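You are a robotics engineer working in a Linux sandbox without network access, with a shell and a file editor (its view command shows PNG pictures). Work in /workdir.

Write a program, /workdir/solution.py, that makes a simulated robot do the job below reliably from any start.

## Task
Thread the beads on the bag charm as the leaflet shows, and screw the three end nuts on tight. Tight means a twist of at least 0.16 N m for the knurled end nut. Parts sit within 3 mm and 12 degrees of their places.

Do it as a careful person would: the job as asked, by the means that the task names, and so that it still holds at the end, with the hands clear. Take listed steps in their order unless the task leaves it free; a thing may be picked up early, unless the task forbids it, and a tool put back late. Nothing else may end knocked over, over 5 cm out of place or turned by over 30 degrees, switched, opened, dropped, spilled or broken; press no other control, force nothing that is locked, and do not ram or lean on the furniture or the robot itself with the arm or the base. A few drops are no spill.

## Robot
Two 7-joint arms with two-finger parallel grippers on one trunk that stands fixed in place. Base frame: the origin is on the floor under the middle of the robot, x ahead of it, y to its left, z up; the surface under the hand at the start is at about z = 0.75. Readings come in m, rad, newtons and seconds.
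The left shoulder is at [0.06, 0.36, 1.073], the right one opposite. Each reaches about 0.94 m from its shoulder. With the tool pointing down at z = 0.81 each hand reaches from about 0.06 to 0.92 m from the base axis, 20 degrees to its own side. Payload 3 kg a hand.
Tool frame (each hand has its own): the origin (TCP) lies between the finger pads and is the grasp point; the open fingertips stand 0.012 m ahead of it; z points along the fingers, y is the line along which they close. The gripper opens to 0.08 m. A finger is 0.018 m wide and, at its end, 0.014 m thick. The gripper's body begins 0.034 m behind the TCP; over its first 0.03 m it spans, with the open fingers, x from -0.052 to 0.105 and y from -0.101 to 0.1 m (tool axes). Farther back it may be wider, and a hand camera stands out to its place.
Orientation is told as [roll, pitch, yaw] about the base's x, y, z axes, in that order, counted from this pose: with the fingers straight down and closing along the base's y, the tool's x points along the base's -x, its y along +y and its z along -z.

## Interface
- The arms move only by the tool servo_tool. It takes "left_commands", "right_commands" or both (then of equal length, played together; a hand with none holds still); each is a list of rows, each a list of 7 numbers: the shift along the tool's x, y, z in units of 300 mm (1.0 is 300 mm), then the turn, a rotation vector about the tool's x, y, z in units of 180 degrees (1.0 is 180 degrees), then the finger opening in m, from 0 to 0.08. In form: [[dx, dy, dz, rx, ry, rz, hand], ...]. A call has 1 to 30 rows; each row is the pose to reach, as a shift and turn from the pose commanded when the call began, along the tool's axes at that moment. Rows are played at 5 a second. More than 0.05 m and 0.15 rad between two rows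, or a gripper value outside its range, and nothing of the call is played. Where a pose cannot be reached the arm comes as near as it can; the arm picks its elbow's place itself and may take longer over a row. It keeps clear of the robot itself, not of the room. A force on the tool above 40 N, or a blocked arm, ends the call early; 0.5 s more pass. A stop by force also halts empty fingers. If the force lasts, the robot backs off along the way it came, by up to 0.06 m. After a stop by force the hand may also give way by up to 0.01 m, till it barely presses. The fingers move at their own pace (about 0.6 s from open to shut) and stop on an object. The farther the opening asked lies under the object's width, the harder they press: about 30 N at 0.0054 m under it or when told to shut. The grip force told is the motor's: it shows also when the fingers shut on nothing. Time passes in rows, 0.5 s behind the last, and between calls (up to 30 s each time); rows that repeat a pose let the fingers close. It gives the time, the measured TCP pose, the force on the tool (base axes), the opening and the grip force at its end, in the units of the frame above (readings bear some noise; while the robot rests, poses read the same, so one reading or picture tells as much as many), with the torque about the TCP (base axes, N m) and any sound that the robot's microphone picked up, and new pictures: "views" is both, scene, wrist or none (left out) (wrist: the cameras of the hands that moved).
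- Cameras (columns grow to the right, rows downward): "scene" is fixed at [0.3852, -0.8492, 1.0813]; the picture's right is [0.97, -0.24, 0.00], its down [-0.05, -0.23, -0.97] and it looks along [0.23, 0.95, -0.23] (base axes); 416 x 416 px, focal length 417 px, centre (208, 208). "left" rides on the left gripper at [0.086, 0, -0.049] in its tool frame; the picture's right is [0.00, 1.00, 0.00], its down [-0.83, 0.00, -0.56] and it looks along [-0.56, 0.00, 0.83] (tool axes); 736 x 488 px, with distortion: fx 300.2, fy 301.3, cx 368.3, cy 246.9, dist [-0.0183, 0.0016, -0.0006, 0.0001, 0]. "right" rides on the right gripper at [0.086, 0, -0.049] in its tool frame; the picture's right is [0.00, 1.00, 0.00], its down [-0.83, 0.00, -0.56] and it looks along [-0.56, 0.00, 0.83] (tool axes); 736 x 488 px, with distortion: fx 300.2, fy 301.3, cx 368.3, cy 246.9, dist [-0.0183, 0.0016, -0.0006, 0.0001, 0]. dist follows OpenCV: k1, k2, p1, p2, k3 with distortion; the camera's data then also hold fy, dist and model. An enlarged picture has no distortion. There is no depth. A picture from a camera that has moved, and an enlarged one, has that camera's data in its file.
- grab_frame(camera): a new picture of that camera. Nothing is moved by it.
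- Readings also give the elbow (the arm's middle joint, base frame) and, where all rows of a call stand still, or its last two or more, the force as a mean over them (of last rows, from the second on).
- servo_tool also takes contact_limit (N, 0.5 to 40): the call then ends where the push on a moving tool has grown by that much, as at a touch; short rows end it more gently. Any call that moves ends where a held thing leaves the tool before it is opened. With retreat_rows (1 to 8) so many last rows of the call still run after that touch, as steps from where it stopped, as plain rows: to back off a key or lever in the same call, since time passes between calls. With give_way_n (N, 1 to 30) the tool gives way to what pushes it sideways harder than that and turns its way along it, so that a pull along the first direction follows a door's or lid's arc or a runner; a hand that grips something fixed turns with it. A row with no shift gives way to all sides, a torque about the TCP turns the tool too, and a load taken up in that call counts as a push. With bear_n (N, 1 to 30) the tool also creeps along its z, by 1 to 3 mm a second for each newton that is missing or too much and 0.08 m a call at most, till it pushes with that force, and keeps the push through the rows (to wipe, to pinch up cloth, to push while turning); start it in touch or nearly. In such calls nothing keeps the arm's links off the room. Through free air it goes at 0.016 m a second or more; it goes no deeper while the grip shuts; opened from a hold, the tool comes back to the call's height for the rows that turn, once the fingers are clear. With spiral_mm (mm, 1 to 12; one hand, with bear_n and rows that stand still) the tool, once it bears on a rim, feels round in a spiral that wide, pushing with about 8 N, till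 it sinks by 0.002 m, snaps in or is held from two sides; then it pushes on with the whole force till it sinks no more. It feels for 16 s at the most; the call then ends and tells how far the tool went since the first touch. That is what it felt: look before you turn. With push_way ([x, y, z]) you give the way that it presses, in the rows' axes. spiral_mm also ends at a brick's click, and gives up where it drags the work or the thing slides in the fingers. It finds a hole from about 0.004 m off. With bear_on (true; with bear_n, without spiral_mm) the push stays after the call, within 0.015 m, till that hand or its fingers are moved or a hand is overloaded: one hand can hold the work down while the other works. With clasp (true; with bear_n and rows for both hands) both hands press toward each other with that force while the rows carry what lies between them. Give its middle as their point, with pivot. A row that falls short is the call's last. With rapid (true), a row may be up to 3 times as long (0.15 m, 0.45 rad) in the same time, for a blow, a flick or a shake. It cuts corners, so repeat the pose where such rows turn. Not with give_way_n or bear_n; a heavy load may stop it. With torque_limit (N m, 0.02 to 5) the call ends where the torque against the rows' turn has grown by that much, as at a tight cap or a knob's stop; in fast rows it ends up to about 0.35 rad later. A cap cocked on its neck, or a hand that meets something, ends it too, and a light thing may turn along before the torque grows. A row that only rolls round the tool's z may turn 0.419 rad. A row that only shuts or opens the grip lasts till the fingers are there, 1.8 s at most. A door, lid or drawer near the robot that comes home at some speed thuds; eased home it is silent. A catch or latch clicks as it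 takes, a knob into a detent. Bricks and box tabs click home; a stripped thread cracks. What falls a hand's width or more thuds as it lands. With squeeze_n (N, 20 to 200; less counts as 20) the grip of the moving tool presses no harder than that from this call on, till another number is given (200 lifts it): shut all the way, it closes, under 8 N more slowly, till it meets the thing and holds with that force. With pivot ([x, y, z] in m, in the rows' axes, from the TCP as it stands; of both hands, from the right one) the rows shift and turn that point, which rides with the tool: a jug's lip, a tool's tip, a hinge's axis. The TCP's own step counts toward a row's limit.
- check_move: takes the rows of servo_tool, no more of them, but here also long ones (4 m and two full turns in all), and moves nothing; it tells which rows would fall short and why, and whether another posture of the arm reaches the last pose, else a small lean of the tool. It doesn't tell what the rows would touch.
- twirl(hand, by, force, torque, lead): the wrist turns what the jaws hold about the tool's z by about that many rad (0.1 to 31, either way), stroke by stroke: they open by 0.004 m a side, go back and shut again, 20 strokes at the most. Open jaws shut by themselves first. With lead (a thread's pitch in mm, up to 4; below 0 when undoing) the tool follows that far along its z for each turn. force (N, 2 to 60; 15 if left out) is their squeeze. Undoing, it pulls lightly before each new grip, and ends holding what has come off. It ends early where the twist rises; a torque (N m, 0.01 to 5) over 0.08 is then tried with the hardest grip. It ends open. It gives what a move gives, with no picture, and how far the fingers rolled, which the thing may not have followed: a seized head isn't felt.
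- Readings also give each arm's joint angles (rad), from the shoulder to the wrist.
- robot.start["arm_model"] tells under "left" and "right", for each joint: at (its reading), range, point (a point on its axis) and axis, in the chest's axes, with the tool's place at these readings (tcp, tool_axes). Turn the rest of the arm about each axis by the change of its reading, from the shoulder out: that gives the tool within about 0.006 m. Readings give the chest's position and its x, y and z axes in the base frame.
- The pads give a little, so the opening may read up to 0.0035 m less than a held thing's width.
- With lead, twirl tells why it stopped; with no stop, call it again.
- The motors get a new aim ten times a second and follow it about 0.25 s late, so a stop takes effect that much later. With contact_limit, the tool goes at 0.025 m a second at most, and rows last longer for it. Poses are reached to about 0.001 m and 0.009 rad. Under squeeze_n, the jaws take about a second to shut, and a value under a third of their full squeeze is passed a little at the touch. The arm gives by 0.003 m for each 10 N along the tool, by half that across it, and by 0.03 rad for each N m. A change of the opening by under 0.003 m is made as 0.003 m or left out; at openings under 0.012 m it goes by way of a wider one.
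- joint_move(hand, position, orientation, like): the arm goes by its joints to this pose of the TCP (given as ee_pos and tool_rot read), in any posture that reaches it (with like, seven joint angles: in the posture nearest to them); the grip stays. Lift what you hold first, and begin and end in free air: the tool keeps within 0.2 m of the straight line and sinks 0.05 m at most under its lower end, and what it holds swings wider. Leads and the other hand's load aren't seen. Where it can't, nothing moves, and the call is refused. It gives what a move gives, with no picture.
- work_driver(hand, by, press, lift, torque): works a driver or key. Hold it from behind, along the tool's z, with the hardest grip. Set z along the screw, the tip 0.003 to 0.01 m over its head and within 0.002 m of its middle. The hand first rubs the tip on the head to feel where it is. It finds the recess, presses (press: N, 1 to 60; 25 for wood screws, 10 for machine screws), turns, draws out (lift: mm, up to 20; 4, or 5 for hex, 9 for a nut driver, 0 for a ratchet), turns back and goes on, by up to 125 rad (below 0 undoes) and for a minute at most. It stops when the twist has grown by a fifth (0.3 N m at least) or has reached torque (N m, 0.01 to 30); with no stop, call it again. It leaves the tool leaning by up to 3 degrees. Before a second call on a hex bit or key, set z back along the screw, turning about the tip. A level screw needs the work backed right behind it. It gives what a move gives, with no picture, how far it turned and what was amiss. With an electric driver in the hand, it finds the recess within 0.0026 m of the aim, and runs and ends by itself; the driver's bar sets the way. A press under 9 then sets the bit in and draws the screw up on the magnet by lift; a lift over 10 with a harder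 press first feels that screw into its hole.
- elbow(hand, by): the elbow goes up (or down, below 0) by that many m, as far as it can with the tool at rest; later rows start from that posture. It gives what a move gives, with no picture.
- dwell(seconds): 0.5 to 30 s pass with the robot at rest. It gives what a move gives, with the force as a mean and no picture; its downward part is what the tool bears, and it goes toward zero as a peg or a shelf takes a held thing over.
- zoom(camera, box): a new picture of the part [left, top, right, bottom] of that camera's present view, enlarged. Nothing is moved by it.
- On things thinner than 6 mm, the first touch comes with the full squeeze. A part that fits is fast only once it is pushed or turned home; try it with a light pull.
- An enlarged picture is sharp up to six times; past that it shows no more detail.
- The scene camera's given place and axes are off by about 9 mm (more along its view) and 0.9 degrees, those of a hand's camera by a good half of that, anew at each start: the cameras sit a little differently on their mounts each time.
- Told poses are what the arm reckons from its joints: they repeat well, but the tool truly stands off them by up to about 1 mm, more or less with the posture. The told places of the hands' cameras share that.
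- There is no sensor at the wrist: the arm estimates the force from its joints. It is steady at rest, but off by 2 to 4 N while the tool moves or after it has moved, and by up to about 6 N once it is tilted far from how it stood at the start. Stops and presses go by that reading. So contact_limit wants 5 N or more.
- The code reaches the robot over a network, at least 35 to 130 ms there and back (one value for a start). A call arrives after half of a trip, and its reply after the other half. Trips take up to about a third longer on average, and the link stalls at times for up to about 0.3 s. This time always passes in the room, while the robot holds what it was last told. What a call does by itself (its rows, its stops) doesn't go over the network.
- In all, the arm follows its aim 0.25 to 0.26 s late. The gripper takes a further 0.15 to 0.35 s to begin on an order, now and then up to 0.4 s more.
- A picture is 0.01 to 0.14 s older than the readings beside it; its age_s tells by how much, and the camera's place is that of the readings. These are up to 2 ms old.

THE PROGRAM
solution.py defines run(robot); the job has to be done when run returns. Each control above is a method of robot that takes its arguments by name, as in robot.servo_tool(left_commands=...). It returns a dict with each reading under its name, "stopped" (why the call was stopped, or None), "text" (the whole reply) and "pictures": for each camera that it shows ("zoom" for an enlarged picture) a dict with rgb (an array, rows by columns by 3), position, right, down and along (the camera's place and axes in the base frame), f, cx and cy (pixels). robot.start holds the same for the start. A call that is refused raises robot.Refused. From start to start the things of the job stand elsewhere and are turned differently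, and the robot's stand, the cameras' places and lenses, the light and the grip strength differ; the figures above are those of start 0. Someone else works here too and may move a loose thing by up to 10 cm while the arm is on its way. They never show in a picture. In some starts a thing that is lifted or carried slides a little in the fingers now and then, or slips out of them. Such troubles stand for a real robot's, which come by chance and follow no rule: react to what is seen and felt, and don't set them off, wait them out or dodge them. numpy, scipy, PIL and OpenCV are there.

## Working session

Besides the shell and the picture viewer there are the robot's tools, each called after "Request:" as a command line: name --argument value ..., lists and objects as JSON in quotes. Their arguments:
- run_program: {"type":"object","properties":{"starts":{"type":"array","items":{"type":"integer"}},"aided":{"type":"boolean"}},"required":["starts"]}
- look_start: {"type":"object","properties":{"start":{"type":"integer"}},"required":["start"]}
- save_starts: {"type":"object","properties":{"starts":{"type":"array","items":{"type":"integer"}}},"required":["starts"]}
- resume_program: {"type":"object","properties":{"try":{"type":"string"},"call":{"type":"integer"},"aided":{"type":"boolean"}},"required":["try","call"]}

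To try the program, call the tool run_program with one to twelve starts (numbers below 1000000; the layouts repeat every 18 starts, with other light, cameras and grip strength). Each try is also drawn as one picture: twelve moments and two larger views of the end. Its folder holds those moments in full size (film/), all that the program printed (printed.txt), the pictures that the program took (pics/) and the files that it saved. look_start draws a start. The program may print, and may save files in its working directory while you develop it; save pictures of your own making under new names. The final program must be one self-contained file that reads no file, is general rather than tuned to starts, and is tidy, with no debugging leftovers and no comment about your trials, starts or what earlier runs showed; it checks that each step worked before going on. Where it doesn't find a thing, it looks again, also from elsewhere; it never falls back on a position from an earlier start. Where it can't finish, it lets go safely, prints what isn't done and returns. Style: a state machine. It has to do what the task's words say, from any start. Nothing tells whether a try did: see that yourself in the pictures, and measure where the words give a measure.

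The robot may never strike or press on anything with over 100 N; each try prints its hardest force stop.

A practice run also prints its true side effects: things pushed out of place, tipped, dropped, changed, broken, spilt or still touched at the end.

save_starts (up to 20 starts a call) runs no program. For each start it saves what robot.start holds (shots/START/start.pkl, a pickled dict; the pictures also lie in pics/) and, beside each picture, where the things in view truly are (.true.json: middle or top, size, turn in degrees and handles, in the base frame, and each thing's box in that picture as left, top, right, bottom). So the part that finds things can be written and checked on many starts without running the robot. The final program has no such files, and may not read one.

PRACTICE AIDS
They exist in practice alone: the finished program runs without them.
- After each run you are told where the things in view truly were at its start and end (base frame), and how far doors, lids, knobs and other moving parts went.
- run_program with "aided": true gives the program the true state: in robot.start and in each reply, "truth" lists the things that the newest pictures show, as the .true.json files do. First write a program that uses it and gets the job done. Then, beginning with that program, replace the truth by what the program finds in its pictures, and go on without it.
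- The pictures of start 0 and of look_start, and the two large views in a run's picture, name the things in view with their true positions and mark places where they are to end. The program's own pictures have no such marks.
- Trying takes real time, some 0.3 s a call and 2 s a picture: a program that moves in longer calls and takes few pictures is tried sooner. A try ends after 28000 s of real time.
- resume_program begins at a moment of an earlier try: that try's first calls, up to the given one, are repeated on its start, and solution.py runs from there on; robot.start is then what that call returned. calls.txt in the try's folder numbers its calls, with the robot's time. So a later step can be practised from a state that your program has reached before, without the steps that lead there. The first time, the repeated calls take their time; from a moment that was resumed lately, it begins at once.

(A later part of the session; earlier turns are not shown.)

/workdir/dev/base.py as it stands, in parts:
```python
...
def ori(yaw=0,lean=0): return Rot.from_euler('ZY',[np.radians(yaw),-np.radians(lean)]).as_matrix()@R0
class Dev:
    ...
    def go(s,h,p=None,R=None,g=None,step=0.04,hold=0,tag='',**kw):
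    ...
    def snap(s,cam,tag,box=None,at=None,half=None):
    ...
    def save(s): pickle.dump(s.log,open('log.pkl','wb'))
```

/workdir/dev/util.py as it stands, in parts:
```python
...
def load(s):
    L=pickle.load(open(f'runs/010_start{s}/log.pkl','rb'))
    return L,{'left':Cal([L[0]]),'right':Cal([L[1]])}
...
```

```bash
cd /workdir; cat solution.py; ls dev/src shots shots/* | head -60; cat dev/mont.py; cat dev/tab.py; cat runs/010_start0/solution.py 2>/dev/null | head -80; ls runs/010_start0 runs/006_start12
```

```text
import numpy as np, pickle, os
from scipy.spatial.transform import Rotation as Rot
R0=np.diag([-1.,1,-1])
def rot(r): return Rot.from_euler('xyz',r).as_matrix()@R0
def ori(yaw=0,lean=0): return Rot.from_euler('ZY',[np.radians(yaw),-np.radians(lean)]).as_matrix()@R0
class Dev:
    def __init__(s,robot):
        s.r=robot; s.cur=robot.start; s.log=[]; s.g={k:robot.start[k+'_finger_gap'] for k in('left','right')}
        s.g={k:min(v,0.08) for k,v in s.g.items()}
        s.cmd={k:s.pose(k) for k in('left','right')}
    def pose(s,h): return np.array(s.cur[h+'_ee_pos']),rot(s.cur[h+'_tool_rot'])
    def note(s,r,h,tag=''):
        s.cur=r
        print(tag,'t',r['time_s'],h,r[h+'_ee_pos'],r[h+'_tool_rot'],'F',r[h+'_wrist_force'],'T',r[h+'_ft_torque'],'gap',r[h+'_finger_gap'],r[h+'_grip_force'],r['stopped'])
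        extra=[l for l in r['text'].split('\n') if not l.startswith(('left','right','chest','time_s','stops so'))]
        if extra: print('   ',extra)
    def go(s,h,p=None,R=None,g=None,step=0.04,hold=0,tag='',**kw):
        p0,Ra=s.cmd[h]
        if g is not None: s.g[h]=g
        d=np.zeros(3) if p is None else Ra.T@(np.array(p)-p0)
        w=np.zeros(3) if R is None else Rot.from_matrix(Ra.T@R).as_rotvec()
        n=int(max(np.linalg.norm(d)/step,np.linalg.norm(w)/0.12))+1
        rows=[list(d*(i+1)/n/0.3)+list(w*(i+1)/n/np.pi)+[s.g[h]] for i in range(n)]
        rows+=[rows[-1]]*hold
        r=s.r.servo_tool(**{h+'_commands':[[float(v) for v in x] for x in rows]},**kw)
        s.note(r,h,tag)
        tp,tR=p0+Ra@d,Ra@Rot.from_rotvec(w).as_matrix(); mp,mR=s.pose(h)
        ew=Rot.from_matrix(mR@tR.T).as_rotvec()
        print('      err',np.round((mp-tp)*1000,1),np.round(ew*1000))
        s.cmd[h]=(mp,mR) if r['stopped'] else (tp+0.2*(mp-tp),Rot.from_rotvec(0.2*ew).as_matrix()@tR)
        return r
    def snap(s,cam,tag,box=None,at=None,half=None):
        if at is not None:
            c=s.camera(cam); q=c[1].T@(np.array(at)-c[0]); u=c[3]+c[2]*q[0]/q[2]; v=c[4]+c[2]*q[1]/q[2]
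            hw=half; hh=half*488/736 if cam!='scene' else half
            W,H=(736,488) if cam!='scene' else (416,416)
            u=np.clip(u,hw,W-hw); v=np.clip(v,hh,H-hh)
            box=[int(u-hw),int(v-hh),int(u+hw),int(v+hh)]
        r=s.r.grab_frame(camera=cam) if box is None else s.r.zoom(camera=cam,box=box)
        p=list(r['pictures'].values())[0]
        s.log.append(dict(tag=tag,cam=cam,box=box,pic=p,state={k:v for k,v in s.cur.items() if k not in('pictures','text','arm_model')},truth=r.get('truth')))
        return p
    def camera(s,cam):
        st=s.r.start; p=st['pictures'][cam]; Rc=np.array([p['right'],p['down'],p['along']]).T
        if cam=='scene': return p['position'],Rc,p['f'],p['cx'],p['cy']
        Rt=rot(st[cam+'_tool_rot']); t=Rt.T@(p['position']-np.array(st[cam+'_ee_pos'])); M=Rt.T@Rc
        q,R=s.pose(cam); return q+R@t,R@M,p['f'],p['cx'],p['cy']
    def save(s): pickle.dump(s.log,open('log.pkl','wb'))
def run(robot):
    import sys
    sys.stdout=open('log.txt','w')
    d=Dev(robot); h='right'; f=open('t.txt','w')
    def nut():
        r=robot.zoom(camera=h,box=[293,310,443,410])
        return [t['yaw'] for t in r['truth'] if 'nut' in t['name'] and t['centre'][2]>0.8]
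    for tq in (0.06,0.1,0.13,0.16,0.18,0.2,0.2,0.22,0.24,0.26,0.29,0.33):
        r=robot.twirl(hand=h,by=1.2,force=60,torque=tq); d.note(r,h)
        print(tq,nut(),[l for l in r['text'].split('\n') if not l.startswith(('left','right','chest','time_s'))],file=f,flush=True)
        d.cmd[h]=d.pose(h); d.go(h,[0.66,0.0,0.8785],ori(100,0),g=0.019,hold=1)
    sys.stdout.flush()
dev/src:

shots:
0
1
10
11
12
13
14
15
16
17
2
3
4
5
6
7
8
9

shots/0:
pics
start.pkl

shots/1:
pics
start.pkl

shots/10:
pics
start.pkl

shots/11:
pics
start.pkl

shots/12:
pics
start.pkl

shots/13:
pics
start.pkl

shots/14:
pics
start.pkl

shots/15:
pics
start.pkl

shots/16:
pics
start.pkl

shots/17:
pics
import sys,pickle,numpy as np
from PIL import Image,ImageDraw
def mont(items,out='dev/v1.png',cols=2,size=(736,488),rot=True):
    n=len(items); W=Image.new('RGB',(size[0]*cols,size[1]*((n+cols-1)//cols)))
    for i,(t,a) in enumerate(items):
        m=Image.fromarray(a) if isinstance(a,np.ndarray) else a
        if rot and m.size[0]!=m.size[1]: m=m.rotate(180)
        k=min(size[0]/m.size[0],size[1]/m.size[1]); m=m.resize((int(m.size[0]*k),int(m.size[1]*k)),Image.LANCZOS)
        ImageDraw.Draw(m).text((4,4),str(t),fill=(255,255,0))
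        W.paste(m,((i%cols)*size[0],(i//cols)*size[1]))
    W.save(out)
if __name__=='__main__':
    L=pickle.load(open(sys.argv[1]+'/log.pkl','rb'))
    if len(sys.argv)==2:
        for i,e in enumerate(L): print(i,e['tag'],e['cam'],e['box'])
    else:
        idx=eval(sys.argv[2]); cols=int(sys.argv[4]) if len(sys.argv)>4 else 2
        size=(1472//cols,976//cols) if cols>2 else (736,488)
        mont([(f"{i} {L[i]['tag']}",L[i]['pic']['rgb']) for i in idx],sys.argv[3],cols,size)
import json,glob,pickle,sys
for s in range(18):
    th={}
    for f in glob.glob(f'shots/{s}/pics/*.true.json'):
        for t in json.load(open(f))['things']:
            th[(t['name'],tuple(t['centre']))]=t
    st=pickle.load(open(f'shots/{s}/start.pkl','rb'))
    print('==',s,st['left_ee_pos'],st['right_ee_pos'],st['chest position'],st['chest axes'][0])
    for k in sorted(th):
        t=th[k]
        print('  ',t['name'],t['centre'],t.get('size'),t.get('yaw'),t.get('tilt'),t.get('foot_top_z'))
import numpy as np, pickle, os
from scipy.spatial.transform import Rotation as Rot
R0=np.diag([-1.,1,-1])
def rot(r): return Rot.from_euler('xyz',r).as_matrix()@R0
def ori(yaw=0,lean=0): return Rot.from_euler('ZY',[np.radians(yaw),-np.radians(lean)]).as_matrix()@R0
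class Dev:
    def __init__(s,robot):
        s.r=robot; s.cur=robot.start; s.log=[]; s.g={k:robot.start[k+'_finger_gap'] for k in('left','right')}
        s.g={k:min(v,0.08) for k,v in s.g.items()}
        s.cmd={k:s.pose(k) for k in('left','right')}
    def pose(s,h): return np.array(s.cur[h+'_ee_pos']),rot(s.cur[h+'_tool_rot'])
    def note(s,r,h,tag=''):
        s.cur=r
        print(tag,'t',r['time_s'],h,r[h+'_ee_pos'],r[h+'_tool_rot'],'F',r[h+'_wrist_force'],'T',r[h+'_ft_torque'],'gap',r[h+'_finger_gap'],r[h+'_grip_force'],r['stopped'])
        extra=[l for l in r['text'].split('\n') if not l.startswith(('left','right','chest','time_s','stops so'))]
        if extra: print('   ',extra)
    def go(s,h,p=None,R=None,g=None,step=0.04,hold=0,tag='',**kw):
        p0,Ra=s.cmd[h]
        if g is not None: s.g[h]=g
        d=np.zeros(3) if p is None else Ra.T@(np.array(p)-p0)
        w=np.zeros(3) if R is None else Rot.from_matrix(Ra.T@R).as_rotvec()
        n=int(max(np.linalg.norm(d)/step,np.linalg.norm(w)/0.12))+1
        rows=[list(d*(i+1)/n/0.3)+list(w*(i+1)/n/np.pi)+[s.g[h]] for i in range(n)]
        rows+=[rows[-1]]*hold
        r=s.r.servo_tool(**{h+'_commands':[[float(v) for v in x] for x in rows]},**kw)
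        s.note(r,h,tag)
        tp,tR=p0+Ra@d,Ra@Rot.from_rotvec(w).as_matrix(); mp,mR=s.pose(h)
        ew=Rot.from_matrix(mR@tR.T).as_rotvec()
        print('      err',np.round((mp-tp)*1000,1),np.round(ew*1000))
        s.cmd[h]=(mp,mR) if r['stopped'] else (tp+0.2*(mp-tp),Rot.from_rotvec(0.2*ew).as_matrix()@tR)
        return r
    def snap(s,cam,tag,box=None,at=None,half=None):
        if at is not None:
            c=s.camera(cam); q=c[1].T@(np.array(at)-c[0]); u=c[3]+c[2]*q[0]/q[2]; v=c[4]+c[2]*q[1]/q[2]
            hw=half; hh=half*488/736 if cam!='scene' else half
            W,H=(736,488) if cam!='scene' else (416,416)
            u=np.clip(u,hw,W-hw); v=np.clip(v,hh,H-hh)
            box=[int(u-hw),int(v-hh),int(u+hw),int(v+hh)]
        r=s.r.grab_frame(camera=cam) if box is None else s.r.zoom(camera=cam,box=box)
        p=list(r['pictures'].values())[0]
        s.log.append(dict(tag=tag,cam=cam,box=box,pic=p,state={k:v for k,v in s.cur.items() if k not in('pictures','text','arm_model')},truth=r.get('truth')))
        return p
    def camera(s,cam):
        st=s.r.start; p=st['pictures'][cam]; Rc=np.array([p['right'],p['down'],p['along']]).T
        if cam=='scene': return p['position'],Rc,p['f'],p['cx'],p['cy']
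        Rt=rot(st[cam+'_tool_rot']); t=Rt.T@(p['position']-np.array(st[cam+'_ee_pos'])); M=Rt.T@Rc
        q,R=s.pose(cam); return q+R@t,R@M,p['f'],p['cx'],p['cy']
    def save(s): pickle.dump(s.log,open('log.pkl','wb'))
import time
def run(robot):
    d=Dev(robot); t0=time.time()
    S={'left':1,'right':-1}
    def both(tp,g=0.08):
        rows={}; n=0; dd={}
        for h in S:
            p0,Ra=d.cmd[h]; p,R=tp[h]; dv=Ra.T@(np.array(p)-p0); w=Rot.from_matrix(Ra.T@R).as_rotvec()
            n=max(n,int(max(np.linalg.norm(dv)/0.03,np.linalg.norm(w)/0.09))+2); dd[h]=dv,w; d.cmd[h]=(np.array(p,float),R)
        u=(1-np.cos(np.pi*np.arange(1,n+1)/n))/2
        r=robot.servo_tool(**{h+'_commands':[[float(v) for v in list(dd[h][0]*x/0.3)+list(dd[h][1]*x/np.pi)+[g]] for x in u] for h in S})
        for h in S: d.note(r,h)
        print('real',round(time.time()-t0))
    both({h:([0.42,0.27*s,0.97],ori(0,-22)) for h,s in S.items()})
    for h in S: d.snap(h,'fing',box=[188,248,548,488])
    print('real',round(time.time()-t0))
    both({h:([0.56,0.18*s,1.08],ori(0,0)) for h,s in S.items()})
    T={}
    for h in S:
        d.snap(h,'A')
        for t in d.log[-1]['truth']: T[t['name'],tuple(t['centre'])]=t
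    bar=[np.array(k[1]) for k in T if k[0]=='charm bar'][0]
    for h,s in S.items():
        d.snap(h,'Az',at=[bar[0]-0.03,bar[1]+s*0.15,0.76],half=184)
    both({h:([bar[0]-0.03,bar[1]+0.16*s,1.0],ori(0,0)) for h,s in S.items()})
    for h,s in S.items():
        d.snap(h,'B'); d.snap(h,'Bz',at=[bar[0]+0.04,bar[1]+s*0.15,0.76],half=200)
    for h,s in S.items():
        if abs(bar[1]-0.36*s)>0.40 and bar[0]>0.72: continue
        o='left' if h=='right' else 'right'
        d.go(o,[0.5,-0.36*s,1.05],ori(0,0))
        R=ori(-50*s,0); tip=bar+[0,0,0.052]; fw=-R[:,0]
runs/006_start12:
calls.txt
film
film.png
log.pkl
pics
printed.txt
solution.py

runs/010_start0:
calls.txt
film
film.png
log.pkl
pics
printed.txt
solution.py
```

View /workdir/start0/pics/000_scene.png

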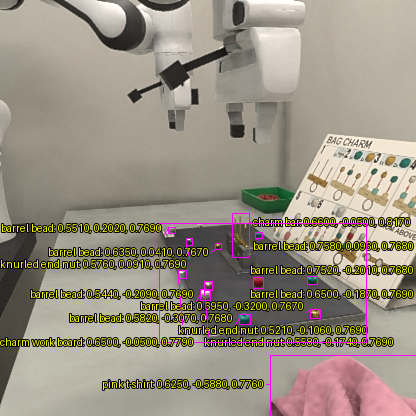

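View /workdir/start0/pics/000_left.png

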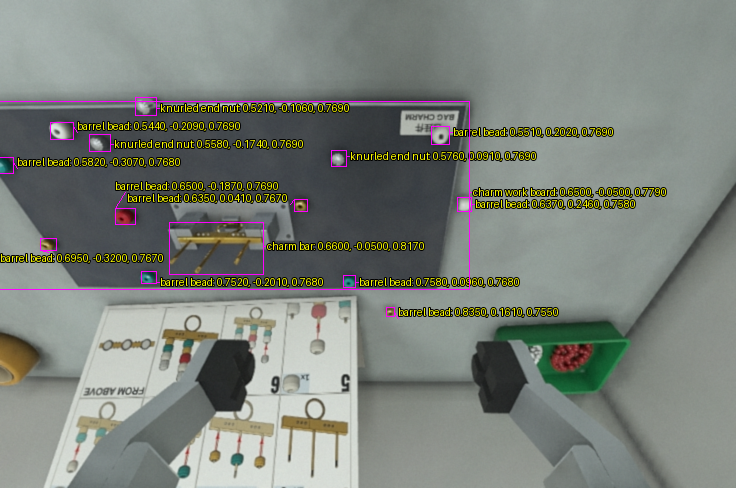

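```bash
cd /workdir; cat > dev/tab2.py <<'E'
import json,glob,pickle,sys,numpy as np
K={0.015:'g',0.017:'w',0.018:'t',0.019:'r'}
for s in range(18):
    th={}
    for f in glob.glob(f'shots/{s}/pics/*.true.json'):
        for t in json.load(open(f))['things']:
            th[(t['name'],tuple(t['centre']))]=t
    b=[np.array(k[1]) for k in th if 'board' in k[0]][0]
    o=[]
    for k in sorted(th):
        t=th[k]
        if 'bead' in k[0] or 'nut' in k[0]:
            kk='n' if 'nut' in k[0] else K.get((t.get('size') or [0])[0],'?')
            d=np.round((np.array(k[1])-b)*1000).astype(int)
            o.append(f"{kk}{'L' if t.get('tilt') else ''}{'_' if k[1][2]<0.763 else ''}({d[0]},{d[1]})")
    print(s,b[:2],len(o),' '.join(o))
E
python3 dev/tab2.py; python3 - <<'E'
import json
print(json.load(open('/workdir/shots/0/pics/000_left.true.json'))['things'][:4])
E
ls runs/004_start0/pics | head -5; python3 dev/mont.py runs/004_start0 | head -50 | tr '\n' ';'
```

```text
0 [ 0.65 -0.05] 13 w(-106,-159) w(-99,252) t(-68,-257) g(-15,91) wL_(-13,296) r(0,-137) g(45,-270) t(102,-151) t(108,146) g_(185,211) n(-129,-56) n(-92,-124) n(-74,141)
1 [0.75 0.05] 13 w_(-139,-78) g(-123,-223) w(-83,218) w(-47,193) t(-31,-78) t(-10,193) t(25,-93) g(43,161) g(82,113) r(111,-122) n(-85,18) n(-84,-104) n(-75,55)
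2 [0.65 0.1 ] 13 w(-117,-192) t(-108,-251) w(-42,271) g(-8,-235) t(11,128) g(63,212) r(87,-152) w(98,237) t_(144,-229) g_(145,172) n(-89,-29) n(-80,161) n(-58,-90)
3 [0.65 0.  ] 13 w_(-154,-103) t(-58,-257) w(-15,257) t(19,143) g(22,190) t(28,-197) g(41,-273) w(102,251) r(106,-219) gL_(147,143) n(-82,112) n(-71,-116) n(-70,0)
4 [0.7  0.05] 13 w_(-140,-188) w(-95,108) t(-45,-120) w(-45,25) t(-5,182) g(-2,-253) r(30,-171) g(39,91) g(114,201) tL_(149,-227) n(-72,-78) n(-65,-31) n(-58,65)
5 [0.75 0.05] 13 w(-115,-125) w(-99,258) t(-78,-247) g(-36,-263) w(-29,269) g(20,192) t(30,-144) r(32,-188) g(64,88) t_(143,102) n(-84,-174) n(-71,128) n(-70,0)
6 [0.65 0.  ] 13 wL_(-166,151) w(-109,-187) g(-65,-220) t(-45,-120) wL_(-20,295) g(-9,145) r(-5,-224) g(92,192) t(93,-185) t_(146,141) n(-94,-140) n(-70,0) n(-51,85)
7 [0.75 0.15] 13 w_(-144,181) w(-128,-203) w_(-47,298) g(-9,101) g(1,197) t(11,-262) r(87,-187) t(104,-148) g(114,-235) t_(139,208) n(-105,-5) n(-94,121) n(-87,-72)
8 [0.7 0. ] 13 w_(-150,-152) w(-76,193) t(-66,-242) w(-37,44) t(-2,182) g(85,120) g(102,227) r(115,-196) g(119,-253) t(122,-83) n(-111,-40) n(-92,116) n(-71,-191)
[{'name': 'barrel bead', 'centre': [0.835, 0.161, 0.755], 'size': [0.015, 0.015, 0.011], 'yaw': -72.0, 'tilt': 0, 'foot_top_z': [0.75, 0.761], 'box': [386, 307, 394, 316]}, {'name': 'barrel bead', 'centre': [0.752, -0.201, 0.768], 'size': [0.018, 0.018, 0.012], 'yaw': 118.0, 'tilt': 0, 'foot_top_z': [0.762, 0.774], 'box': [141, 271, 156, 283]}, {'name': 'barrel bead', 'centre': [0.637, 0.246, 0.758], 'size': [0.017, 0.017, 0.014], 'yaw': -179.0, 'tilt': 90, 'foot_top_z': [0.747, 0.769], 'box': [457, 197, 471, 211]}, {'name': 'barrel bead', 'centre': [0.582, -0.307, 0.768], 'size': [0.018, 0.018, 0.012], 'yaw': 122.0, 'tilt': 0, 'foot_top_z': [0.762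, 0.774], 'box': [-9, 157, 13, 173]}]
000_left.json
000_left.png
000_right.json
000_right.png
000_scene.json
0 fing0.08 left None;1 fingz0.08 left [183, 290, 553, 488];2 fing0.05 left None;3 fingz0.05 left [183, 290, 553, 488];4 fing0.02 left None;5 fingz0.02 left [183, 290, 553, 488];6 fing0.0 left None;7 fingz0.0 left [183, 290, 553, 488];8 fingzz left [293, 330, 443, 430];9 side right None;10 sidez right [232, 218, 532, 417];11 sides scene [99, 95, 199, 195];12 front right None;13 frontz right [298, 255, 438, 348];14 pins left None;15 pinsz left [201, 171, 541, 396];16 tip left [310, 289, 432, 370];17 pins left None;18 pinsz left [199, 262, 539, 488];19 tip left [309, 399, 431, 480];20 pins left None;21 pinsz left [199, 86, 539, 311];22 tip left [308, 195, 430, 276];23 pins left None;24 pinsz left [199, 0, 539, 225];25 tip left [309, 36, 431, 117];26 gold left [303, 151, 425, 232];27 gold left [299, 216, 421, 297];28 nut left [307, 171, 429, 252];29 nut left [308, 321, 430, 402];30 white left [311, 168, 433, 249];31 white left [304, 323, 426, 404];32 side left [308, 170, 430, 251];33 side left [308, 323, 430, 404];34 teal left [309, 172, 431, 253];35 teal left [309, 321, 431, 402];Traceback (most recent call last):
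  File "/workdir/dev/tab2.py", line 8, in <module>
    b=[np.array(k[1]) for k in th if 'board' in k[0]][0]
      ~~~~~~~~~~~~~~~~~~~~~~~~~~~~~~~~~~~~~~~~~~~~~~~^^^
IndexError: list index out of range
```

```bash
cd /workdir; sed -i "s/b=\[np.array(k\[1\]) for k in th if 'board' in k\[0\]\]\[0\]/b=([np.array(k[1]) for k in th if 'board' in k[0]]+[np.array(k[1])-[0.01,0,0] for k in th if 'bar' in k[0].split()]+[np.array([0.7,0,0])])[0]/" dev/tab2.py; python3 dev/tab2.py | tail -9; python3 dev/mont.py runs/004_start0 "[13,15,18,10]" dev/v1.png 2; grep -n "" runs/006_start12/calls.txt | head -5
```

```text
9 [0.75 0.1 ] 13 wL_(-151,-119) w(-60,225) w(-45,277) g(-39,-135) t_(-16,-290) g(43,146) t(81,208) g(119,216) r(120,-184) t(121,-227) n(-92,101) n(-75,-55) n(-70,0)
10 [0.75 0.1 ] 13 wL_(-150,-82) gL_(-66,-313) g(-6,91) t(26,-226) w(30,254) t(56,-267) r(63,-81) w(76,245) t(126,95) g_(145,174) n(-75,-55) n(-70,0) n(-46,58)
11 [0.7 0.1] 13 w(-127,116) w(-72,-186) t(-19,-130) g(-17,-238) g(19,137) g(38,170) t(81,150) w(90,236) r(93,-105) t(113,-274) n(-118,-66) n(-116,166) n(-114,12)
12 [0.65 0.  ] 13 w(-113,-62) w(-109,86) t(-42,-221) t(4,-205) g(26,151) g(36,104) g(83,-246) w(89,264) r(107,-134) t(123,216) n(-71,-83) n(-70,0) n(-67,47)
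13 [0.65 0.05] 13 w(-115,178) w(-96,-112) t(-50,-231) r(-7,-124) g(12,120) t(15,168) g(32,-240) g(65,178) wL_(68,296) t(127,-147) n(-94,144) n(-84,-171) n(-74,32)
14 [0.7 0. ] 13 wL_(-108,100) t(-78,-230) w(-53,-93) g(-11,-221) w_(11,290) t(54,146) r(56,-213) t(133,-89) g(141,100) g(150,136) n(-20,0) n(-14,137) n(-5,-107)
15 [0.75 0.  ] 13 g_(-138,-210) w(-116,234) w(-111,-144) t(-5,157) t(5,-220) w(59,236) r(89,-208) t(99,-249) g(101,201) g_(139,88) n(-85,-82) n(-70,0) n(-40,47)
16 [0.7 0.1] 13 w(-117,-132) w(-35,183) t(-31,-151) t(-21,216) t(-15,-208) g(12,-269) w_(87,295) g(97,110) r(109,-113) g(112,166) n(-89,27) n(-82,-103) n(-76,112)
17 [0.65 0.1 ] 13 w(-121,-204) w(-74,258) w(-65,108) g(-47,-206) t(-23,135) t_(-8,-297) g(33,112) r(50,-170) g_(141,139) tL_(145,-210) n(-86,162) n(-75,16) n(-64,-139)
1:1 1.6 s servo_tool
2:2 3.6 s servo_tool
3:3 4.7 s servo_tool
4:4 4.8 s grab_frame
5:5 5.6 s servo_tool
```

View /workdir/dev/v1.png

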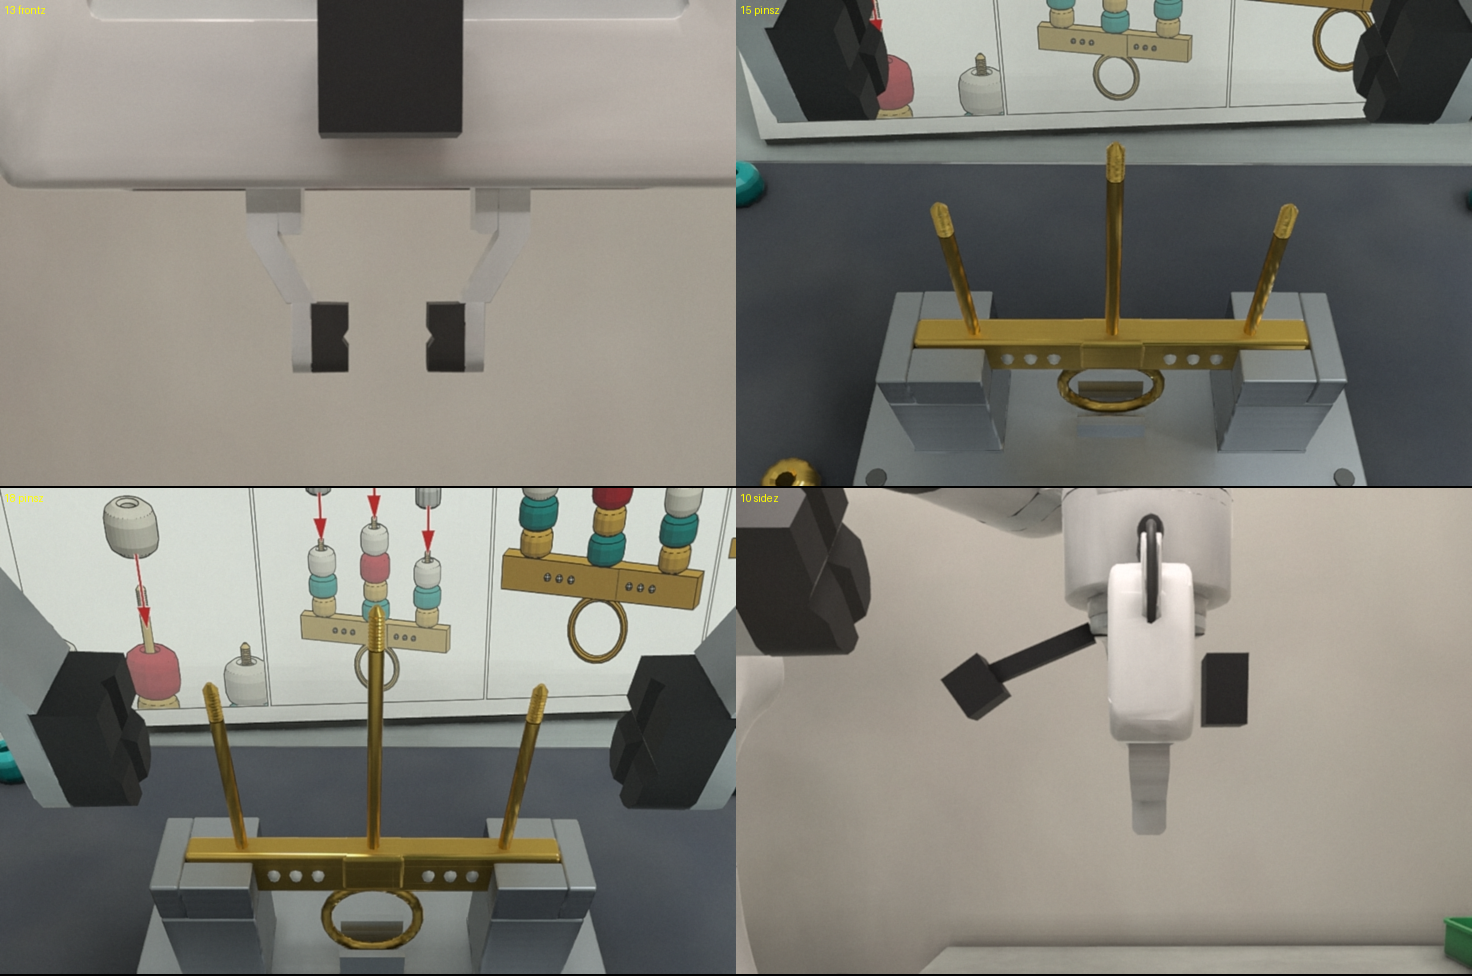

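```bash
cd /workdir; for r in 006_start12 007_start12 011_start12; do echo "=== $r"; sed -n '/^def run/,$p' runs/$r/solution.py; done; ls runs/007_start12 runs/011_start12; cut -c1-260 runs/006_start12/printed.txt | tail -42
```

```text
=== 006_start12
def run(robot):
    d=Dev(robot); h='right'
    d.go('left',[0.45,0.40,1.05],ori(0,0))
    R=ori(0,0)
    def near(q):
        d.snap(h,'wide'); t=[np.array(x['centre']) for x in d.log[-1]['truth'] if 'nut' in x['name']]
        return min(t,key=lambda c:np.linalg.norm(c-q))
    q=np.array([0.579,-0.083,0.769])
    d.go(h,[q[0],q[1],0.90],R,g=0.03); d.go(h,q+[0,0,0.05],R); q=near(q); d.go(h,q+[0,0,0.03],R);q=near(q); d.snap(h,'nut',at=q,half=61)
    d.go(h,[q[0],q[1],0.78],R,step=0.01); d.go(h,[q[0],q[1],0.777],R,step=0.002,contact_limit=8); d.snap(h,'nut_pre',at=q,half=61)
    d.go(h,g=0.0,squeeze_n=25,tag='shut'); d.snap(h,'nut_shut',at=q,half=61)
    d.go(h,[q[0],q[1],0.90],R,tag='lift'); d.snap(h,'nut_held',at=[q[0],q[1],0.893],half=61)
    pin=np.array([0.66,0,0.869])
    d.go(h,[0.66,0,0.90],R)
    for off in ([0.003,0],[0.002,0],[0.001,0],[0,0.002],[0,0.001],[0,-0.001],[-0.001,0],[-0.002,0],[0,0]):
        p=pin+[off[0],off[1],0.015+0.003]
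        d.go(h,p,R,step=0.005,tag='above')
        d.go(h,p-[0,0,0.012],R,step=0.001,contact_limit=6,tag=f'probe {off}')
        d.snap(h,f'probe{off}',at=d.pose(h)[0]-[0,0,0.012],half=75)
        if off!=[0,0]: d.go(h,d.cmd[h][0]*[1,1,0]+[0,0,0.888],R,step=0.005,tag='up')
    for i in range(5):
        r=robot.twirl(hand=h,by=15,force=15,torque=0.2,lead=0.7); d.note(r,h,'twirl')
        d.snap(h,'twirled',at=d.pose(h)[0]-[0,0,0.012],half=75); print([t for t in d.log[-1]['truth'] if 'nut' in t['name'] and t['centre'][2]>0.8])
        if r['stopped']: break
    d.cmd[h]=d.pose(h)
    d.go(h,d.pose(h)[0]+[0,0,0.04],None,g=0.024)
    d.snap(h,'end',at=[0.66,0,0.85],half=100)
    d.save()
=== 007_start12
def run(robot):
    d=Dev(robot); h='right'
    def tr(r): print('   ',[(t['centre'],t['yaw'],t['foot_top_z']) for t in r.get('truth',[]) if ('nut' in t['name'] or 'bar' in t['name']) and t['centre'][2]>0.8])
    t0=time.time()
    for by,tq in ((2,0.1),(1.5,0.1),(12,0.1),(3,0.12),(3,0.16),(3,0.2),(3,0.2),(3,0.25),(3,0.3),(3,0.35),(3,0.4),(3,0.5),(3,0.6),(3,0.8)):
        r=robot.twirl(hand=h,by=by,force=15,torque=tq,lead=0.6); d.note(r,h,f'twirl {by} {tq}'); print(time.time()-t0)
        d.snap(h,'twirled',at=d.pose(h)[0]-[0,0,0.012],half=75); tr(d.log[-1])
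    d.save()
=== 011_start12
def run(robot):
    d=Dev(robot); h='right'
    def nut():
        r=robot.zoom(camera=h,box=[293,310,443,410])
        print('   NUT',[(t['centre'],t['yaw']) for t in r['truth'] if 'nut' in t['name'] and t['centre'][2]>0.8])
    nut()
    d.go(h,[0.66,0.0,0.8785],ori(100,0),g=0.019,hold=1); nut()
    for tq,f in ((0.2,45),(0.24,45),(0.28,45),(0.33,45),(0.4,60),(0.5,60),(0.65,60)):
        r=robot.twirl(hand=h,by=1.0,force=f,torque=tq); d.note(r,h,f'twirl {tq} {f}'); nut()
        d.cmd[h]=d.pose(h); d.go(h,[0.66,0.0,0.8785],ori(100,0),g=0.019,hold=1)
        if 'crack' in r['text']: break
runs/007_start12:
calls.txt
film
film.png
pics
printed.txt
solution.py

runs/011_start12:
calls.txt
film
film.png
pics
printed.txt
solution.py
probe [0, 0.001] t 33.7 right [0.6605, 0.0008, 0.8809] [0.0, 0.0, 0.0] F [0.3, -1.0, -0.4] T [-0.08, 0.0, -0.02] gap 0.0135 22.3 stopped in row 10 (right hand): the force on the tool changed by as much as was asked; the commanded pose now lies on the row's lin
    ["stopped in row 10 (right hand): the force on the tool changed by as much as was asked; the commanded pose now lies on the row's line, as far along as the tool got"]
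      err [ 0.5 -0.2  5.9] [-0.  0.  0.]
up t 34.8 right [0.6597, 0.0017, 0.8882] [0.007, 0.001, 0.0] F [0.3, -0.9, -1.3] T [-0.05, 0.1, -0.08] gap 0.0135 22.6 None
      err [-0.8  0.9  0.2] [ 7.  1. -0.]
above t 35.5 right [0.6599, 0.0006, 0.887] [0.009, 0.001, 0.0] F [0.1, -0.4, -0.5] T [0.08, 0.09, 0.11] gap 0.0135 23.1 None
      err [-0.1  1.6  0. ] [ 9.  1. -0.]
probe [0, -0.001] t 38.4 right [0.66, -0.0003, 0.881] [0.009, 0.001, 0.0] F [0.0, -0.4, 1.8] T [0.0, 0.05, 0.08] gap 0.0135 22.3 stopped in row 12 (right hand): the force on the tool changed by as much as was asked; the commanded pose now lies on the row's lin
    ["stopped in row 12 (right hand): the force on the tool changed by as much as was asked; the commanded pose now lies on the row's line, as far along as the tool got"]
      err [0.  0.7 6. ] [ 9.  1. -0.]
up t 39.5 right [0.6601, -0.0001, 0.8876] [-0.004, 0.0, 0.0] F [0.8, -0.1, -0.6] T [-0.01, 0.22, -0.06] gap 0.0135 23.0 None
      err [ 0.1  0.2 -0.4] [-4.  0.  0.]
above t 40.3 right [0.6584, -0.0003, 0.8864] [-0.004, -0.002, 0.0] F [1.2, 0.5, 0.5] T [-0.06, 0.06, 0.03] gap 0.0135 22.9 None
      err [-0.6 -0.3 -0.6] [-4. -2. -0.]
probe [-0.001, 0] t 43.0 right [0.6594, -0.0, 0.881] [-0.004, 0.0, 0.0] F [0.2, -0.9, 1.5] T [0.02, 0.09, 0.07] gap 0.0135 23.1 stopped in row 11 (right hand): the force on the tool changed by as much as was asked; the commanded pose now lies on the row's line
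    ["stopped in row 11 (right hand): the force on the tool changed by as much as was asked; the commanded pose now lies on the row's line, as far along as the tool got"]
      err [ 0.4 -0.   6. ] [-4. -0. -0.]
up t 44.1 right [0.6586, 0.0004, 0.8876] [-0.004, 0.0, 0.0] F [0.0, -0.7, -1.0] T [-0.05, 0.11, -0.06] gap 0.0135 23.1 None
      err [-0.8  0.4 -0.4] [-4.  0.  0.]
above t 44.8 right [0.6577, -0.0, 0.8866] [-0.004, 0.0, 0.0] F [0.4, -0.3, -0.7] T [0.02, 0.14, -0.02] gap 0.0135 22.4 None
      err [-0.3 -0.  -0.4] [-4.  0.  0.]
probe [-0.002, 0] t 47.6 right [0.6583, -0.0, 0.881] [-0.004, 0.0, 0.0] F [0.3, -0.9, 1.0] T [-0.06, 0.06, 0.01] gap 0.0135 22.3 stopped in row 11 (right hand): the force on the tool changed by as much as was asked; the commanded pose now lies on the row's lin
    ["stopped in row 11 (right hand): the force on the tool changed by as much as was asked; the commanded pose now lies on the row's line, as far along as the tool got"]
      err [ 0.3 -0.   6. ] [-4.  0.  0.]
up t 48.8 right [0.6578, -0.0002, 0.8873] [0.007, 0.002, 0.0] F [0.0, -0.9, -1.6] T [-0.04, 0.03, 0.01] gap 0.0135 23.2 None
      err [-0.5 -0.2 -0.7] [ 7.  2. -0.]
above t 49.5 right [0.6594, 0.0005, 0.8871] [0.004, 0.001, 0.0] F [-0.5, -0.8, -0.6] T [-0.04, 0.2, -0.06] gap 0.0135 22.7 None
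      err [-0.6  0.5  0.1] [ 4.  1. -0.]
probe [0, 0] t 52.4 right [0.6602, 0.0002, 0.8808] [0.004, 0.0, 0.0] F [1.1, -0.5, 0.1] T [-0.06, 0.14, 0.08] gap 0.0135 22.6 stopped in row 11 (right hand): the force on the tool changed by as much as was asked; the commanded pose now lies on the row's line, 
    ["stopped in row 11 (right hand): the force on the tool changed by as much as was asked; the commanded pose now lies on the row's line, as far along as the tool got"]
      err [0.2 0.2 5.8] [4. 0. 0.]
twirl t 111.9 right [0.6601, -0.0006, 0.8791] [0.009, 0.004, 0.704] F [-0.9, -0.7, -1.1] T [-0.04, 0.09, -0.03] gap 0.0226 0.0 None
    ['fingers rolled: 14.992', 'strokes: 7']
[{'name': 'knurled end nut', 'centre': [0.66, 0.0, 0.871], 'size': [0.015, 0.015, 0.014], 'yaw': -117.0, 'tilt': 0, 'foot_top_z': [0.864, 0.879]}]
twirl t 171.7 right [0.6607, -0.0013, 0.8791] [0.002, 0.009, 1.398] F [-0.4, -0.2, 0.9] T [-0.09, 0.02, 0.02] gap 0.0226 0.1 None
    ['fingers rolled: 14.992', 'strokes: 7']
[{'name': 'knurled end nut', 'centre': [0.66, 0.0, 0.87], 'size': [0.015, 0.015, 0.014], 'yaw': 103.0, 'tilt': 0, 'foot_top_z': [0.863, 0.877]}]
twirl t 216.7 right [0.6618, -0.0005, 0.88] [-0.002, 0.002, 0.768] F [-0.3, -1.0, 0.4] T [-0.01, 0.09, 0.01] gap 0.0232 0.1 the twist at the wrist rose to the torque asked for
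    ['fingers rolled: 7.645', 'strokes: 6', 'stopped: the twist at the wrist rose to the torque asked for']
[{'name': 'knurled end nut', 'centre': [0.66, 0.0, 0.869], 'size': [0.015, 0.015, 0.014], 'yaw': 25.0, 'tilt': 0, 'foot_top_z': [0.862, 0.876]}]
 t 217.8 right [0.6614, -0.0003, 0.92] [-0.002, 0.002, 0.768] F [0.7, 0.2, 0.5] T [-0.12, 0.23, 0.09] gap 0.0232 0.1 None
      err [-0.4  0.2  0. ] [0. 0. 0.]
```

```bash
cd /workdir; grep -l check_move runs/*/solution.py; for r in 002_start1 003_start0; do echo "== $r"; sed -n '/^def run/,$p' runs/$r/solution.py | head -40; cut -c1-420 runs/$r/printed.txt | head -14; done; python3 - <<'E'
import pickle
st=pickle.load(open('/workdir/shots/0/start.pkl','rb'))
print([k for k in st]); m=st['arm_model']['right']
print(m)
E
sed -n '/for h,s in S.items():/,$p' runs/010_start0/solution.py | tail -22
```

```text
runs/004_start0/solution.py
== 002_start1
== 003_start0
def run(robot):
    s=robot.start
    print([k for k in s])
    print([m for m in dir(robot) if not m.startswith('_')])
    def save(r,n,c='zoom'):
        p=r['pictures'][c]; print(n,{k:(v if k!='rgb' else v.shape) for k,v in p.items()})
    r=robot.zoom(camera='scene',box=[270,120,416,300]); save(r,'a'); print(r['text'])
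    r=robot.zoom(camera='scene',box=[200,200,280,280]); save(r,'b')
    r=robot.zoom(camera='left',box=[40,280,380,488]); save(r,'c')
    r=robot.zoom(camera='left',box=[150,180,310,290]); save(r,'d')
    # move the left hand over the leaflet
    def go(side,p,R,cur,g=0.08):
        p0=np.array(cur[side+'_ee_pos']); Ra=rot(cur[side+'_tool_rot'])
        d=Ra.T@(np.array(p)-p0); w=Rot.from_matrix(Ra.T@R).as_rotvec()
        n=int(max(np.linalg.norm(d)/0.04,np.linalg.norm(w)/0.12))+1
        rows=[list(d*(i+1)/n/0.3)+list(w*(i+1)/n/np.pi)+[g] for i in range(n)]
        r=robot.servo_tool(**{side+'_commands':rows},views='both')
        print(r['text'])
        return r
    cur=go('left',[0.66,-0.05,1.05],rot([0,-0.35,0]),s)
    r=robot.zoom(camera='left',box=[180,100,560,400]); save(r,'e')
    cur=go('left',[0.60,-0.05,0.93],rot([0,0,0]),cur)
    r=robot.zoom(camera='left',box=[268,180,468,380]); save(r,'f')
    cur=go('left',[0.58,-0.05,0.84],rot([0,0,0]),cur)
    r=robot.zoom(camera='left',box=[218,180,518,480]); save(r,'g')
['stopped', 'text', 'time_s', 'left_ee_pos', 'left_tool_rot', 'left_wrist_force', 'left_ft_torque', 'left_finger_gap', 'left_grip_force', 'left_joint angles', 'left_elbow', 'right_ee_pos', 'right_tool_rot', 'right_wrist_force', 'right_ft_torque', 'right_finger_gap', 'right_grip_force', 'right_joint angles', 'right_elbow', 'chest position', 'chest axes', 'truth', 'pictures', 'arm_model']
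['Refused', 'start']
a {'position': array([ 0.3852, -0.8492,  1.0813]), 'right': array([ 0.9719, -0.2354,  0.    ]), 'down': array([-0.0548, -0.2261, -0.9726]), 'along': array([ 0.2289,  0.9452, -0.2327]), 'f': 963.0, 'cx': -64.7, 'cy': 203.4, 'age_s': 0.098, 'rgb': (416, 416, 3)}
2.31 times; it has an f, cx and cy of its own
b {'position': array([ 0.3852, -0.8492,  1.0813]), 'right': array([ 0.9719, -0.2354,  0.    ]), 'down': array([-0.0548, -0.2261, -0.9726]), 'along': array([ 0.2289,  0.9452, -0.2327]), 'f': 2166.9, 'cx': 41.6, 'cy': 41.6, 'age_s': 0.045, 'rgb': (416, 416, 3)}
c {'position': array([0.4717, 0.124 , 1.0959]), 'right': array([-0.0024,  1.    ,  0.    ]), 'down': array([0.8281, 0.002 , 0.5607]), 'along': array([ 0.5607,  0.0014, -0.8281]), 'f': 630.2, 'cx': 711.2, 'cy': -51.1, 'age_s': 0.047, 'rgb': (486, 736, 3)}
d {'position': array([0.4716, 0.124 , 1.0959]), 'right': array([-0.0023,  1.    ,  0.    ]), 'down': array([0.828 , 0.0019, 0.5607]), 'along': array([ 0.5607,  0.0013, -0.828 ]), 'f': 1319.7, 'cx': 980.9, 'cy': 295.3, 'age_s': 0.05, 'rgb': (486, 736, 3)}
time_s: 2.1
left_ee_pos: [0.6606, -0.0504, 1.0503]
left_tool_rot: [0.005, -0.348, 0.0]
left_wrist_force: [0.1, 1.9, -0.1]
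left_ft_torque: [-0.24, 0.07, -0.24]
left_finger_gap: 0.0801
left_grip_force: 0.1
['stopped', 'text', 'time_s', 'left_ee_pos', 'left_tool_rot', 'left_wrist_force', 'left_ft_torque', 'left_finger_gap', 'left_grip_force', 'left_joint angles', 'left_elbow', 'right_ee_pos', 'right_tool_rot', 'right_wrist_force', 'right_ft_torque', 'right_finger_gap', 'right_grip_force', 'right_joint angles', 'right_elbow', 'chest position', 'chest axes', 'pictures', 'arm_model']
{'at': [0.00262, -0.09774, 0.00593, 2.22285, 0.00017, 1.01805, 0.0096], 'range': [[-2.86234, 2.86234], [-1.72788, 1.72788], [-2.86234, 2.86234], [0.10472, 3.03687], [-2.86234, 2.86234], [-0.57596, 3.12414], [-3.64774, 2.07694]], 'point': [[0.06, -0.36, 0.0], [0.06, -0.36, 0.0], [0.0292, -0.3601, 0.3145], [0.1113, -0.3594, 0.3225], [0.4812, -0.3563, 0.1906], [0.4812, -0.3563, 0.1906], [0.569, -0.3556, 0.0834]], 'axis': [[0.0, 0.0, 1.0], [-0.0025, 1.0, 0.0], [-0.0976, -0.0002, 0.9952], [-0.0085, 1.0, -0.0006], [0.8502, 0.0069, -0.5264], [-0.0084, 1.0, -0.0004], [-0.0016, -0.0004, -1.0]], 'slides': [False, False, False, False, False, False, False], 'tcp': [0.5688, -0.3557, -0.0166], 'tool_axes': [[-1.0, 0.0012, 0.0016], [0.0012, 1.0, -0.0004], [-0.0016, -0.0004, -1.0]]}
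    both({h:([bar[0]-0.03,bar[1]+0.16*s,1.0],ori(0,0)) for h,s in S.items()})
    for h,s in S.items():
        d.snap(h,'B'); d.snap(h,'Bz',at=[bar[0]+0.04,bar[1]+s*0.15,0.76],half=200)
    for h,s in S.items():
        if abs(bar[1]-0.36*s)>0.40 and bar[0]>0.72: continue
        o='left' if h=='right' else 'right'
        d.go(o,[0.5,-0.36*s,1.05],ori(0,0))
        R=ori(-50*s,0); tip=bar+[0,0,0.052]; fw=-R[:,0]
        for a,z in ((0.0,0.03),(0.035,0.03)):
            d.go(h,tip+a*fw+[0,0,z],R,g=0.02,step=0.03,hold=1); d.snap(h,'pins',at=tip-[0,0,0.012],half=150); d.snap(h,'tip',at=tip-[0,0,0.003],half=61)
        d.go(h,tip+[0,0,0.06],R)
        parts=[t for k,t in T.items() if ('bead' in k[0] or 'nut' in k[0]) and 'tub' not in k[0] and (k[1][1]-bar[1])*s>0.0 and np.hypot(k[1][0]-0.06,k[1][1]-0.36*s)<0.76 and np.hypot(*(np.array(k[1])-bar)[:2])>0.15]
        parts.sort(key=lambda t:(-t['tilt']%180,t['centre'][2]))
        parts.sort(key=lambda t:t['centre'][2]-0.1*(t['tilt']==90))
        for t in parts[:2]:
            q=np.array(t['centre']); R=ori(0,0)
            d.go(h,[q[0]+0.02,q[1],0.92],R,g=0.03)
            for off in ([0.025,0,0.065],[-0.005,0,0.035]):
                d.go(h,q+off,R,step=0.03,hold=1); d.snap(h,'part',at=q,half=61)
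            d.go(h,[q[0],q[1],0.92],R)
    print('real',round(time.time()-t0))
    d.save()sed: can't read runs/002_start1/solution.py: No such file or directory
cut: runs/002_start1/printed.txt: No such file or directory
```

```bash
cd /workdir; grep -n -B1 -A4 check_move runs/004_start0/solution.py | cut -c1-220; grep -n -i -E "fall short|reach|posture" runs/004_start0/printed.txt | cut -c1-500 | head -8
cat > dev/x_check.py <<'E'
def run(robot):
    import sys
    sys.stdout=open('log.txt','w')
    d=Dev(robot); h='right'; out=[]
    d.go('left',[0.36,0.30,0.95],ori(0,-30),g=0.06,hold=1); d.snap('left','cal',box=[168,240,568,488])
    d.go(h,[0.36,-0.30,0.95],ori(0,-30),g=0.06,hold=1); d.snap(h,'cal',box=[168,240,568,488])
    d.go(h,g=0.025); d.snap(h,'cal',box=[168,240,568,488]); d.snap(h,'wide',box=[0,0,736,488])
    d.go('left',[0.36,0.38,1.02],ori(0,0)); d.go(h,[0.6,-0.2,0.92],ori(0,0))
    rng=np.random.default_rng(0)
    for i in range(400):
        p=np.array([rng.uniform(0.48,0.92),rng.uniform(-0.38,0.15),0.77]); az=np.degrees(np.arctan2(p[1]+0.36,p[0]-0.06))
        yaw=az+rng.uniform(-120,200); lean=rng.choice([-45,-30,-15,0,15,30,35])
        p0,Ra=d.cmd[h]; rows=[]
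        for u in np.linspace(0.2,1,5):
            q=p0+u*(p*[1,1,0]+[0,0,0.92]-p0); rows.append((q,ori(u*yaw,u*lean)))
        rows.append((p,ori(yaw,lean)))
        rows=[[float(v) for v in list(Ra.T@(q-p0)/0.3)+list(Rot.from_matrix(Ra.T@R).as_rotvec()/np.pi)+[0.025]] for q,R in rows]
        try: r=robot.check_move(right_commands=rows)
        except robot.Refused as e: r={'text':'REFUSED '+str(e)}
        out.append((p,yaw,lean,{k:v for k,v in r.items() if k!='pictures'}))
    pickle.dump(out,open('chk.pkl','wb')); d.save(); sys.stdout.flush()
E
cat dev/base.py dev/x_check.py > solution.py
```

```text
46-    print(robot.start['truth'])
47:    r=robot.check_move(left_commands=[[-1.3,0,0.5,0,0,0,0.08]]); print({k:v for k,v in r.items()})
48:    r=robot.check_move(left_commands=[[-0.3,0,0.5,0,0,0,0.08]]); print({k:v for k,v in r.items()})
49-    # fingers against the table
50-    d.go('left',[0.45,0.30,0.90],ori(0,-10))
51-    for g in (0.08,0.05,0.02,0.0):
52-        d.go('left',g=g,hold=4)
3:{'stopped': None, 'text': 'left hand would fall short: row 1 (row 1: the arm is stretched; short by 0.129 m and 0.0 rad; no clear posture reaches the last pose from here)', 'left hand would fall short': 'row 1 (row 1: the arm is stretched; short by 0.129 m and 0.0 rad; no clear posture reaches the last pose from here)', 'truth': [{'name': 'barrel bead', 'centre': [0.835, 0.161, 0.755], 'size': [0.015, 0.015, 0.011], 'yaw': -72.0, 'tilt': 0, 'foot_top_z': [0.75, 0.761]}, {'name': 'barrel bead',
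4:{'stopped': None, 'text': 'every row is in reach', 'every row is in reach': '', 'truth': [{'name': 'barrel bead', 'centre': [0.835, 0.161, 0.755], 'size': [0.015, 0.015, 0.011], 'yaw': -72.0, 'tilt': 0, 'foot_top_z': [0.75, 0.761]}, {'name': 'barrel bead', 'centre': [0.752, -0.201, 0.768], 'size': [0.018, 0.018, 0.012], 'yaw': 118.0, 'tilt': 0, 'foot_top_z': [0.762, 0.774]}, {'name': 'barrel bead', 'centre': [0.637, 0.246, 0.758], 'size': [0.017, 0.017, 0.014], 'yaw': -179.0, 'tilt': 90, 'foot
```

Request:
run_program --starts '[12]'

```text
start 12: the program ran to its end; ended at 42 s after 409 calls; force stops 0; side effects: none; picture: runs/014_start12/film.png
truly, at the start (base frame, m): barrel bead middle [0.686, 0.104, 0.767], turned -47.0 degrees; barrel bead middle [0.654, -0.205, 0.768], turned 29.0 degrees; barrel bead middle [0.541, 0.086, 0.769], turned -98.0 degrees; barrel bead middle [0.608, -0.221, 0.768], turned 18.0 degrees; barrel bead middle [0.676, 0.151, 0.767], turned 66.0 degrees; barrel bead middle [0.757, -0.134, 0.769], turned 151.0 degrees; barrel bead middle [0.739, 0.264, 0.769], turned -27.0 degrees; barrel bead middle [0.733, -0.246, 0.767], turned 88.0 degrees; barrel bead middle [0.773, 0.216, 0.768], turned -36.0 degrees; barrel bead middle [0.537, -0.062, 0.769], turned -93.0 degrees; knurled end nut middle [0.583, 0.047, 0.769], turned 77.0 degrees; knurled end nut middle [0.58, 0.0, 0.769], turned -90.0 degrees; knurled end nut middle [0.579, -0.083, 0.769], turned 26.0 degrees; charm bar middle [0.66, 0.0, 0.817], turned -90.0 degrees; charm work board middle [0.65, 0.0, 0.779], turned -90.0 degrees; pink t-shirt middle [0.625, -0.538, 0.776], its own corners (two of the hem, then the upper outer ends) [[0.57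, -0.561, 0.756], [0.596, -0.514, 0.752], [0.634, -0.571, 0.751], [0.624, -0.392, 0.757]], the middle of its top edge [0.665, -0.5, 0.752], 20% lying open
truly, at the end (base frame, m): barrel bead middle [0.686, 0.104, 0.767], turned -47.0 degrees; barrel bead middle [0.654, -0.205, 0.768], turned 29.0 degrees; barrel bead middle [0.541, 0.086, 0.769], turned -98.0 degrees; barrel bead middle [0.608, -0.221, 0.768], turned 18.0 degrees; barrel bead middle [0.676, 0.151, 0.767], turned 66.0 degrees; barrel bead middle [0.757, -0.134, 0.769], turned 151.0 degrees; barrel bead middle [0.739, 0.264, 0.769], turned -27.0 degrees; barrel bead middle [0.733, -0.246, 0.767], turned 88.0 degrees; barrel bead middle [0.773, 0.216, 0.768], turned -36.0 degrees; barrel bead middle [0.537, -0.062, 0.769], turned -93.0 degrees; knurled end nut middle [0.583, 0.047, 0.769], turned 77.0 degrees; knurled end nut middle [0.58, 0.0, 0.769], turned -90.0 degrees; knurled end nut middle [0.579, -0.083, 0.769], turned 26.0 degrees; charm bar middle [0.66, 0.0, 0.817], turned -90.0 degrees; charm work board middle [0.65, 0.0, 0.779], turned -90.0 degrees; pink t-shirt middle [0.625, -0.538, 0.776], its own corners (two of the hem, then the upper outer ends) [[0.57, -0.561, 0.756], [0.596, -0.514, 0.752], [0.634, -0.571, 0.751], [0.624, -0.392, 0.757]], the middle of its top edge [0.665, -0.5, 0.752], 20% lying open
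```

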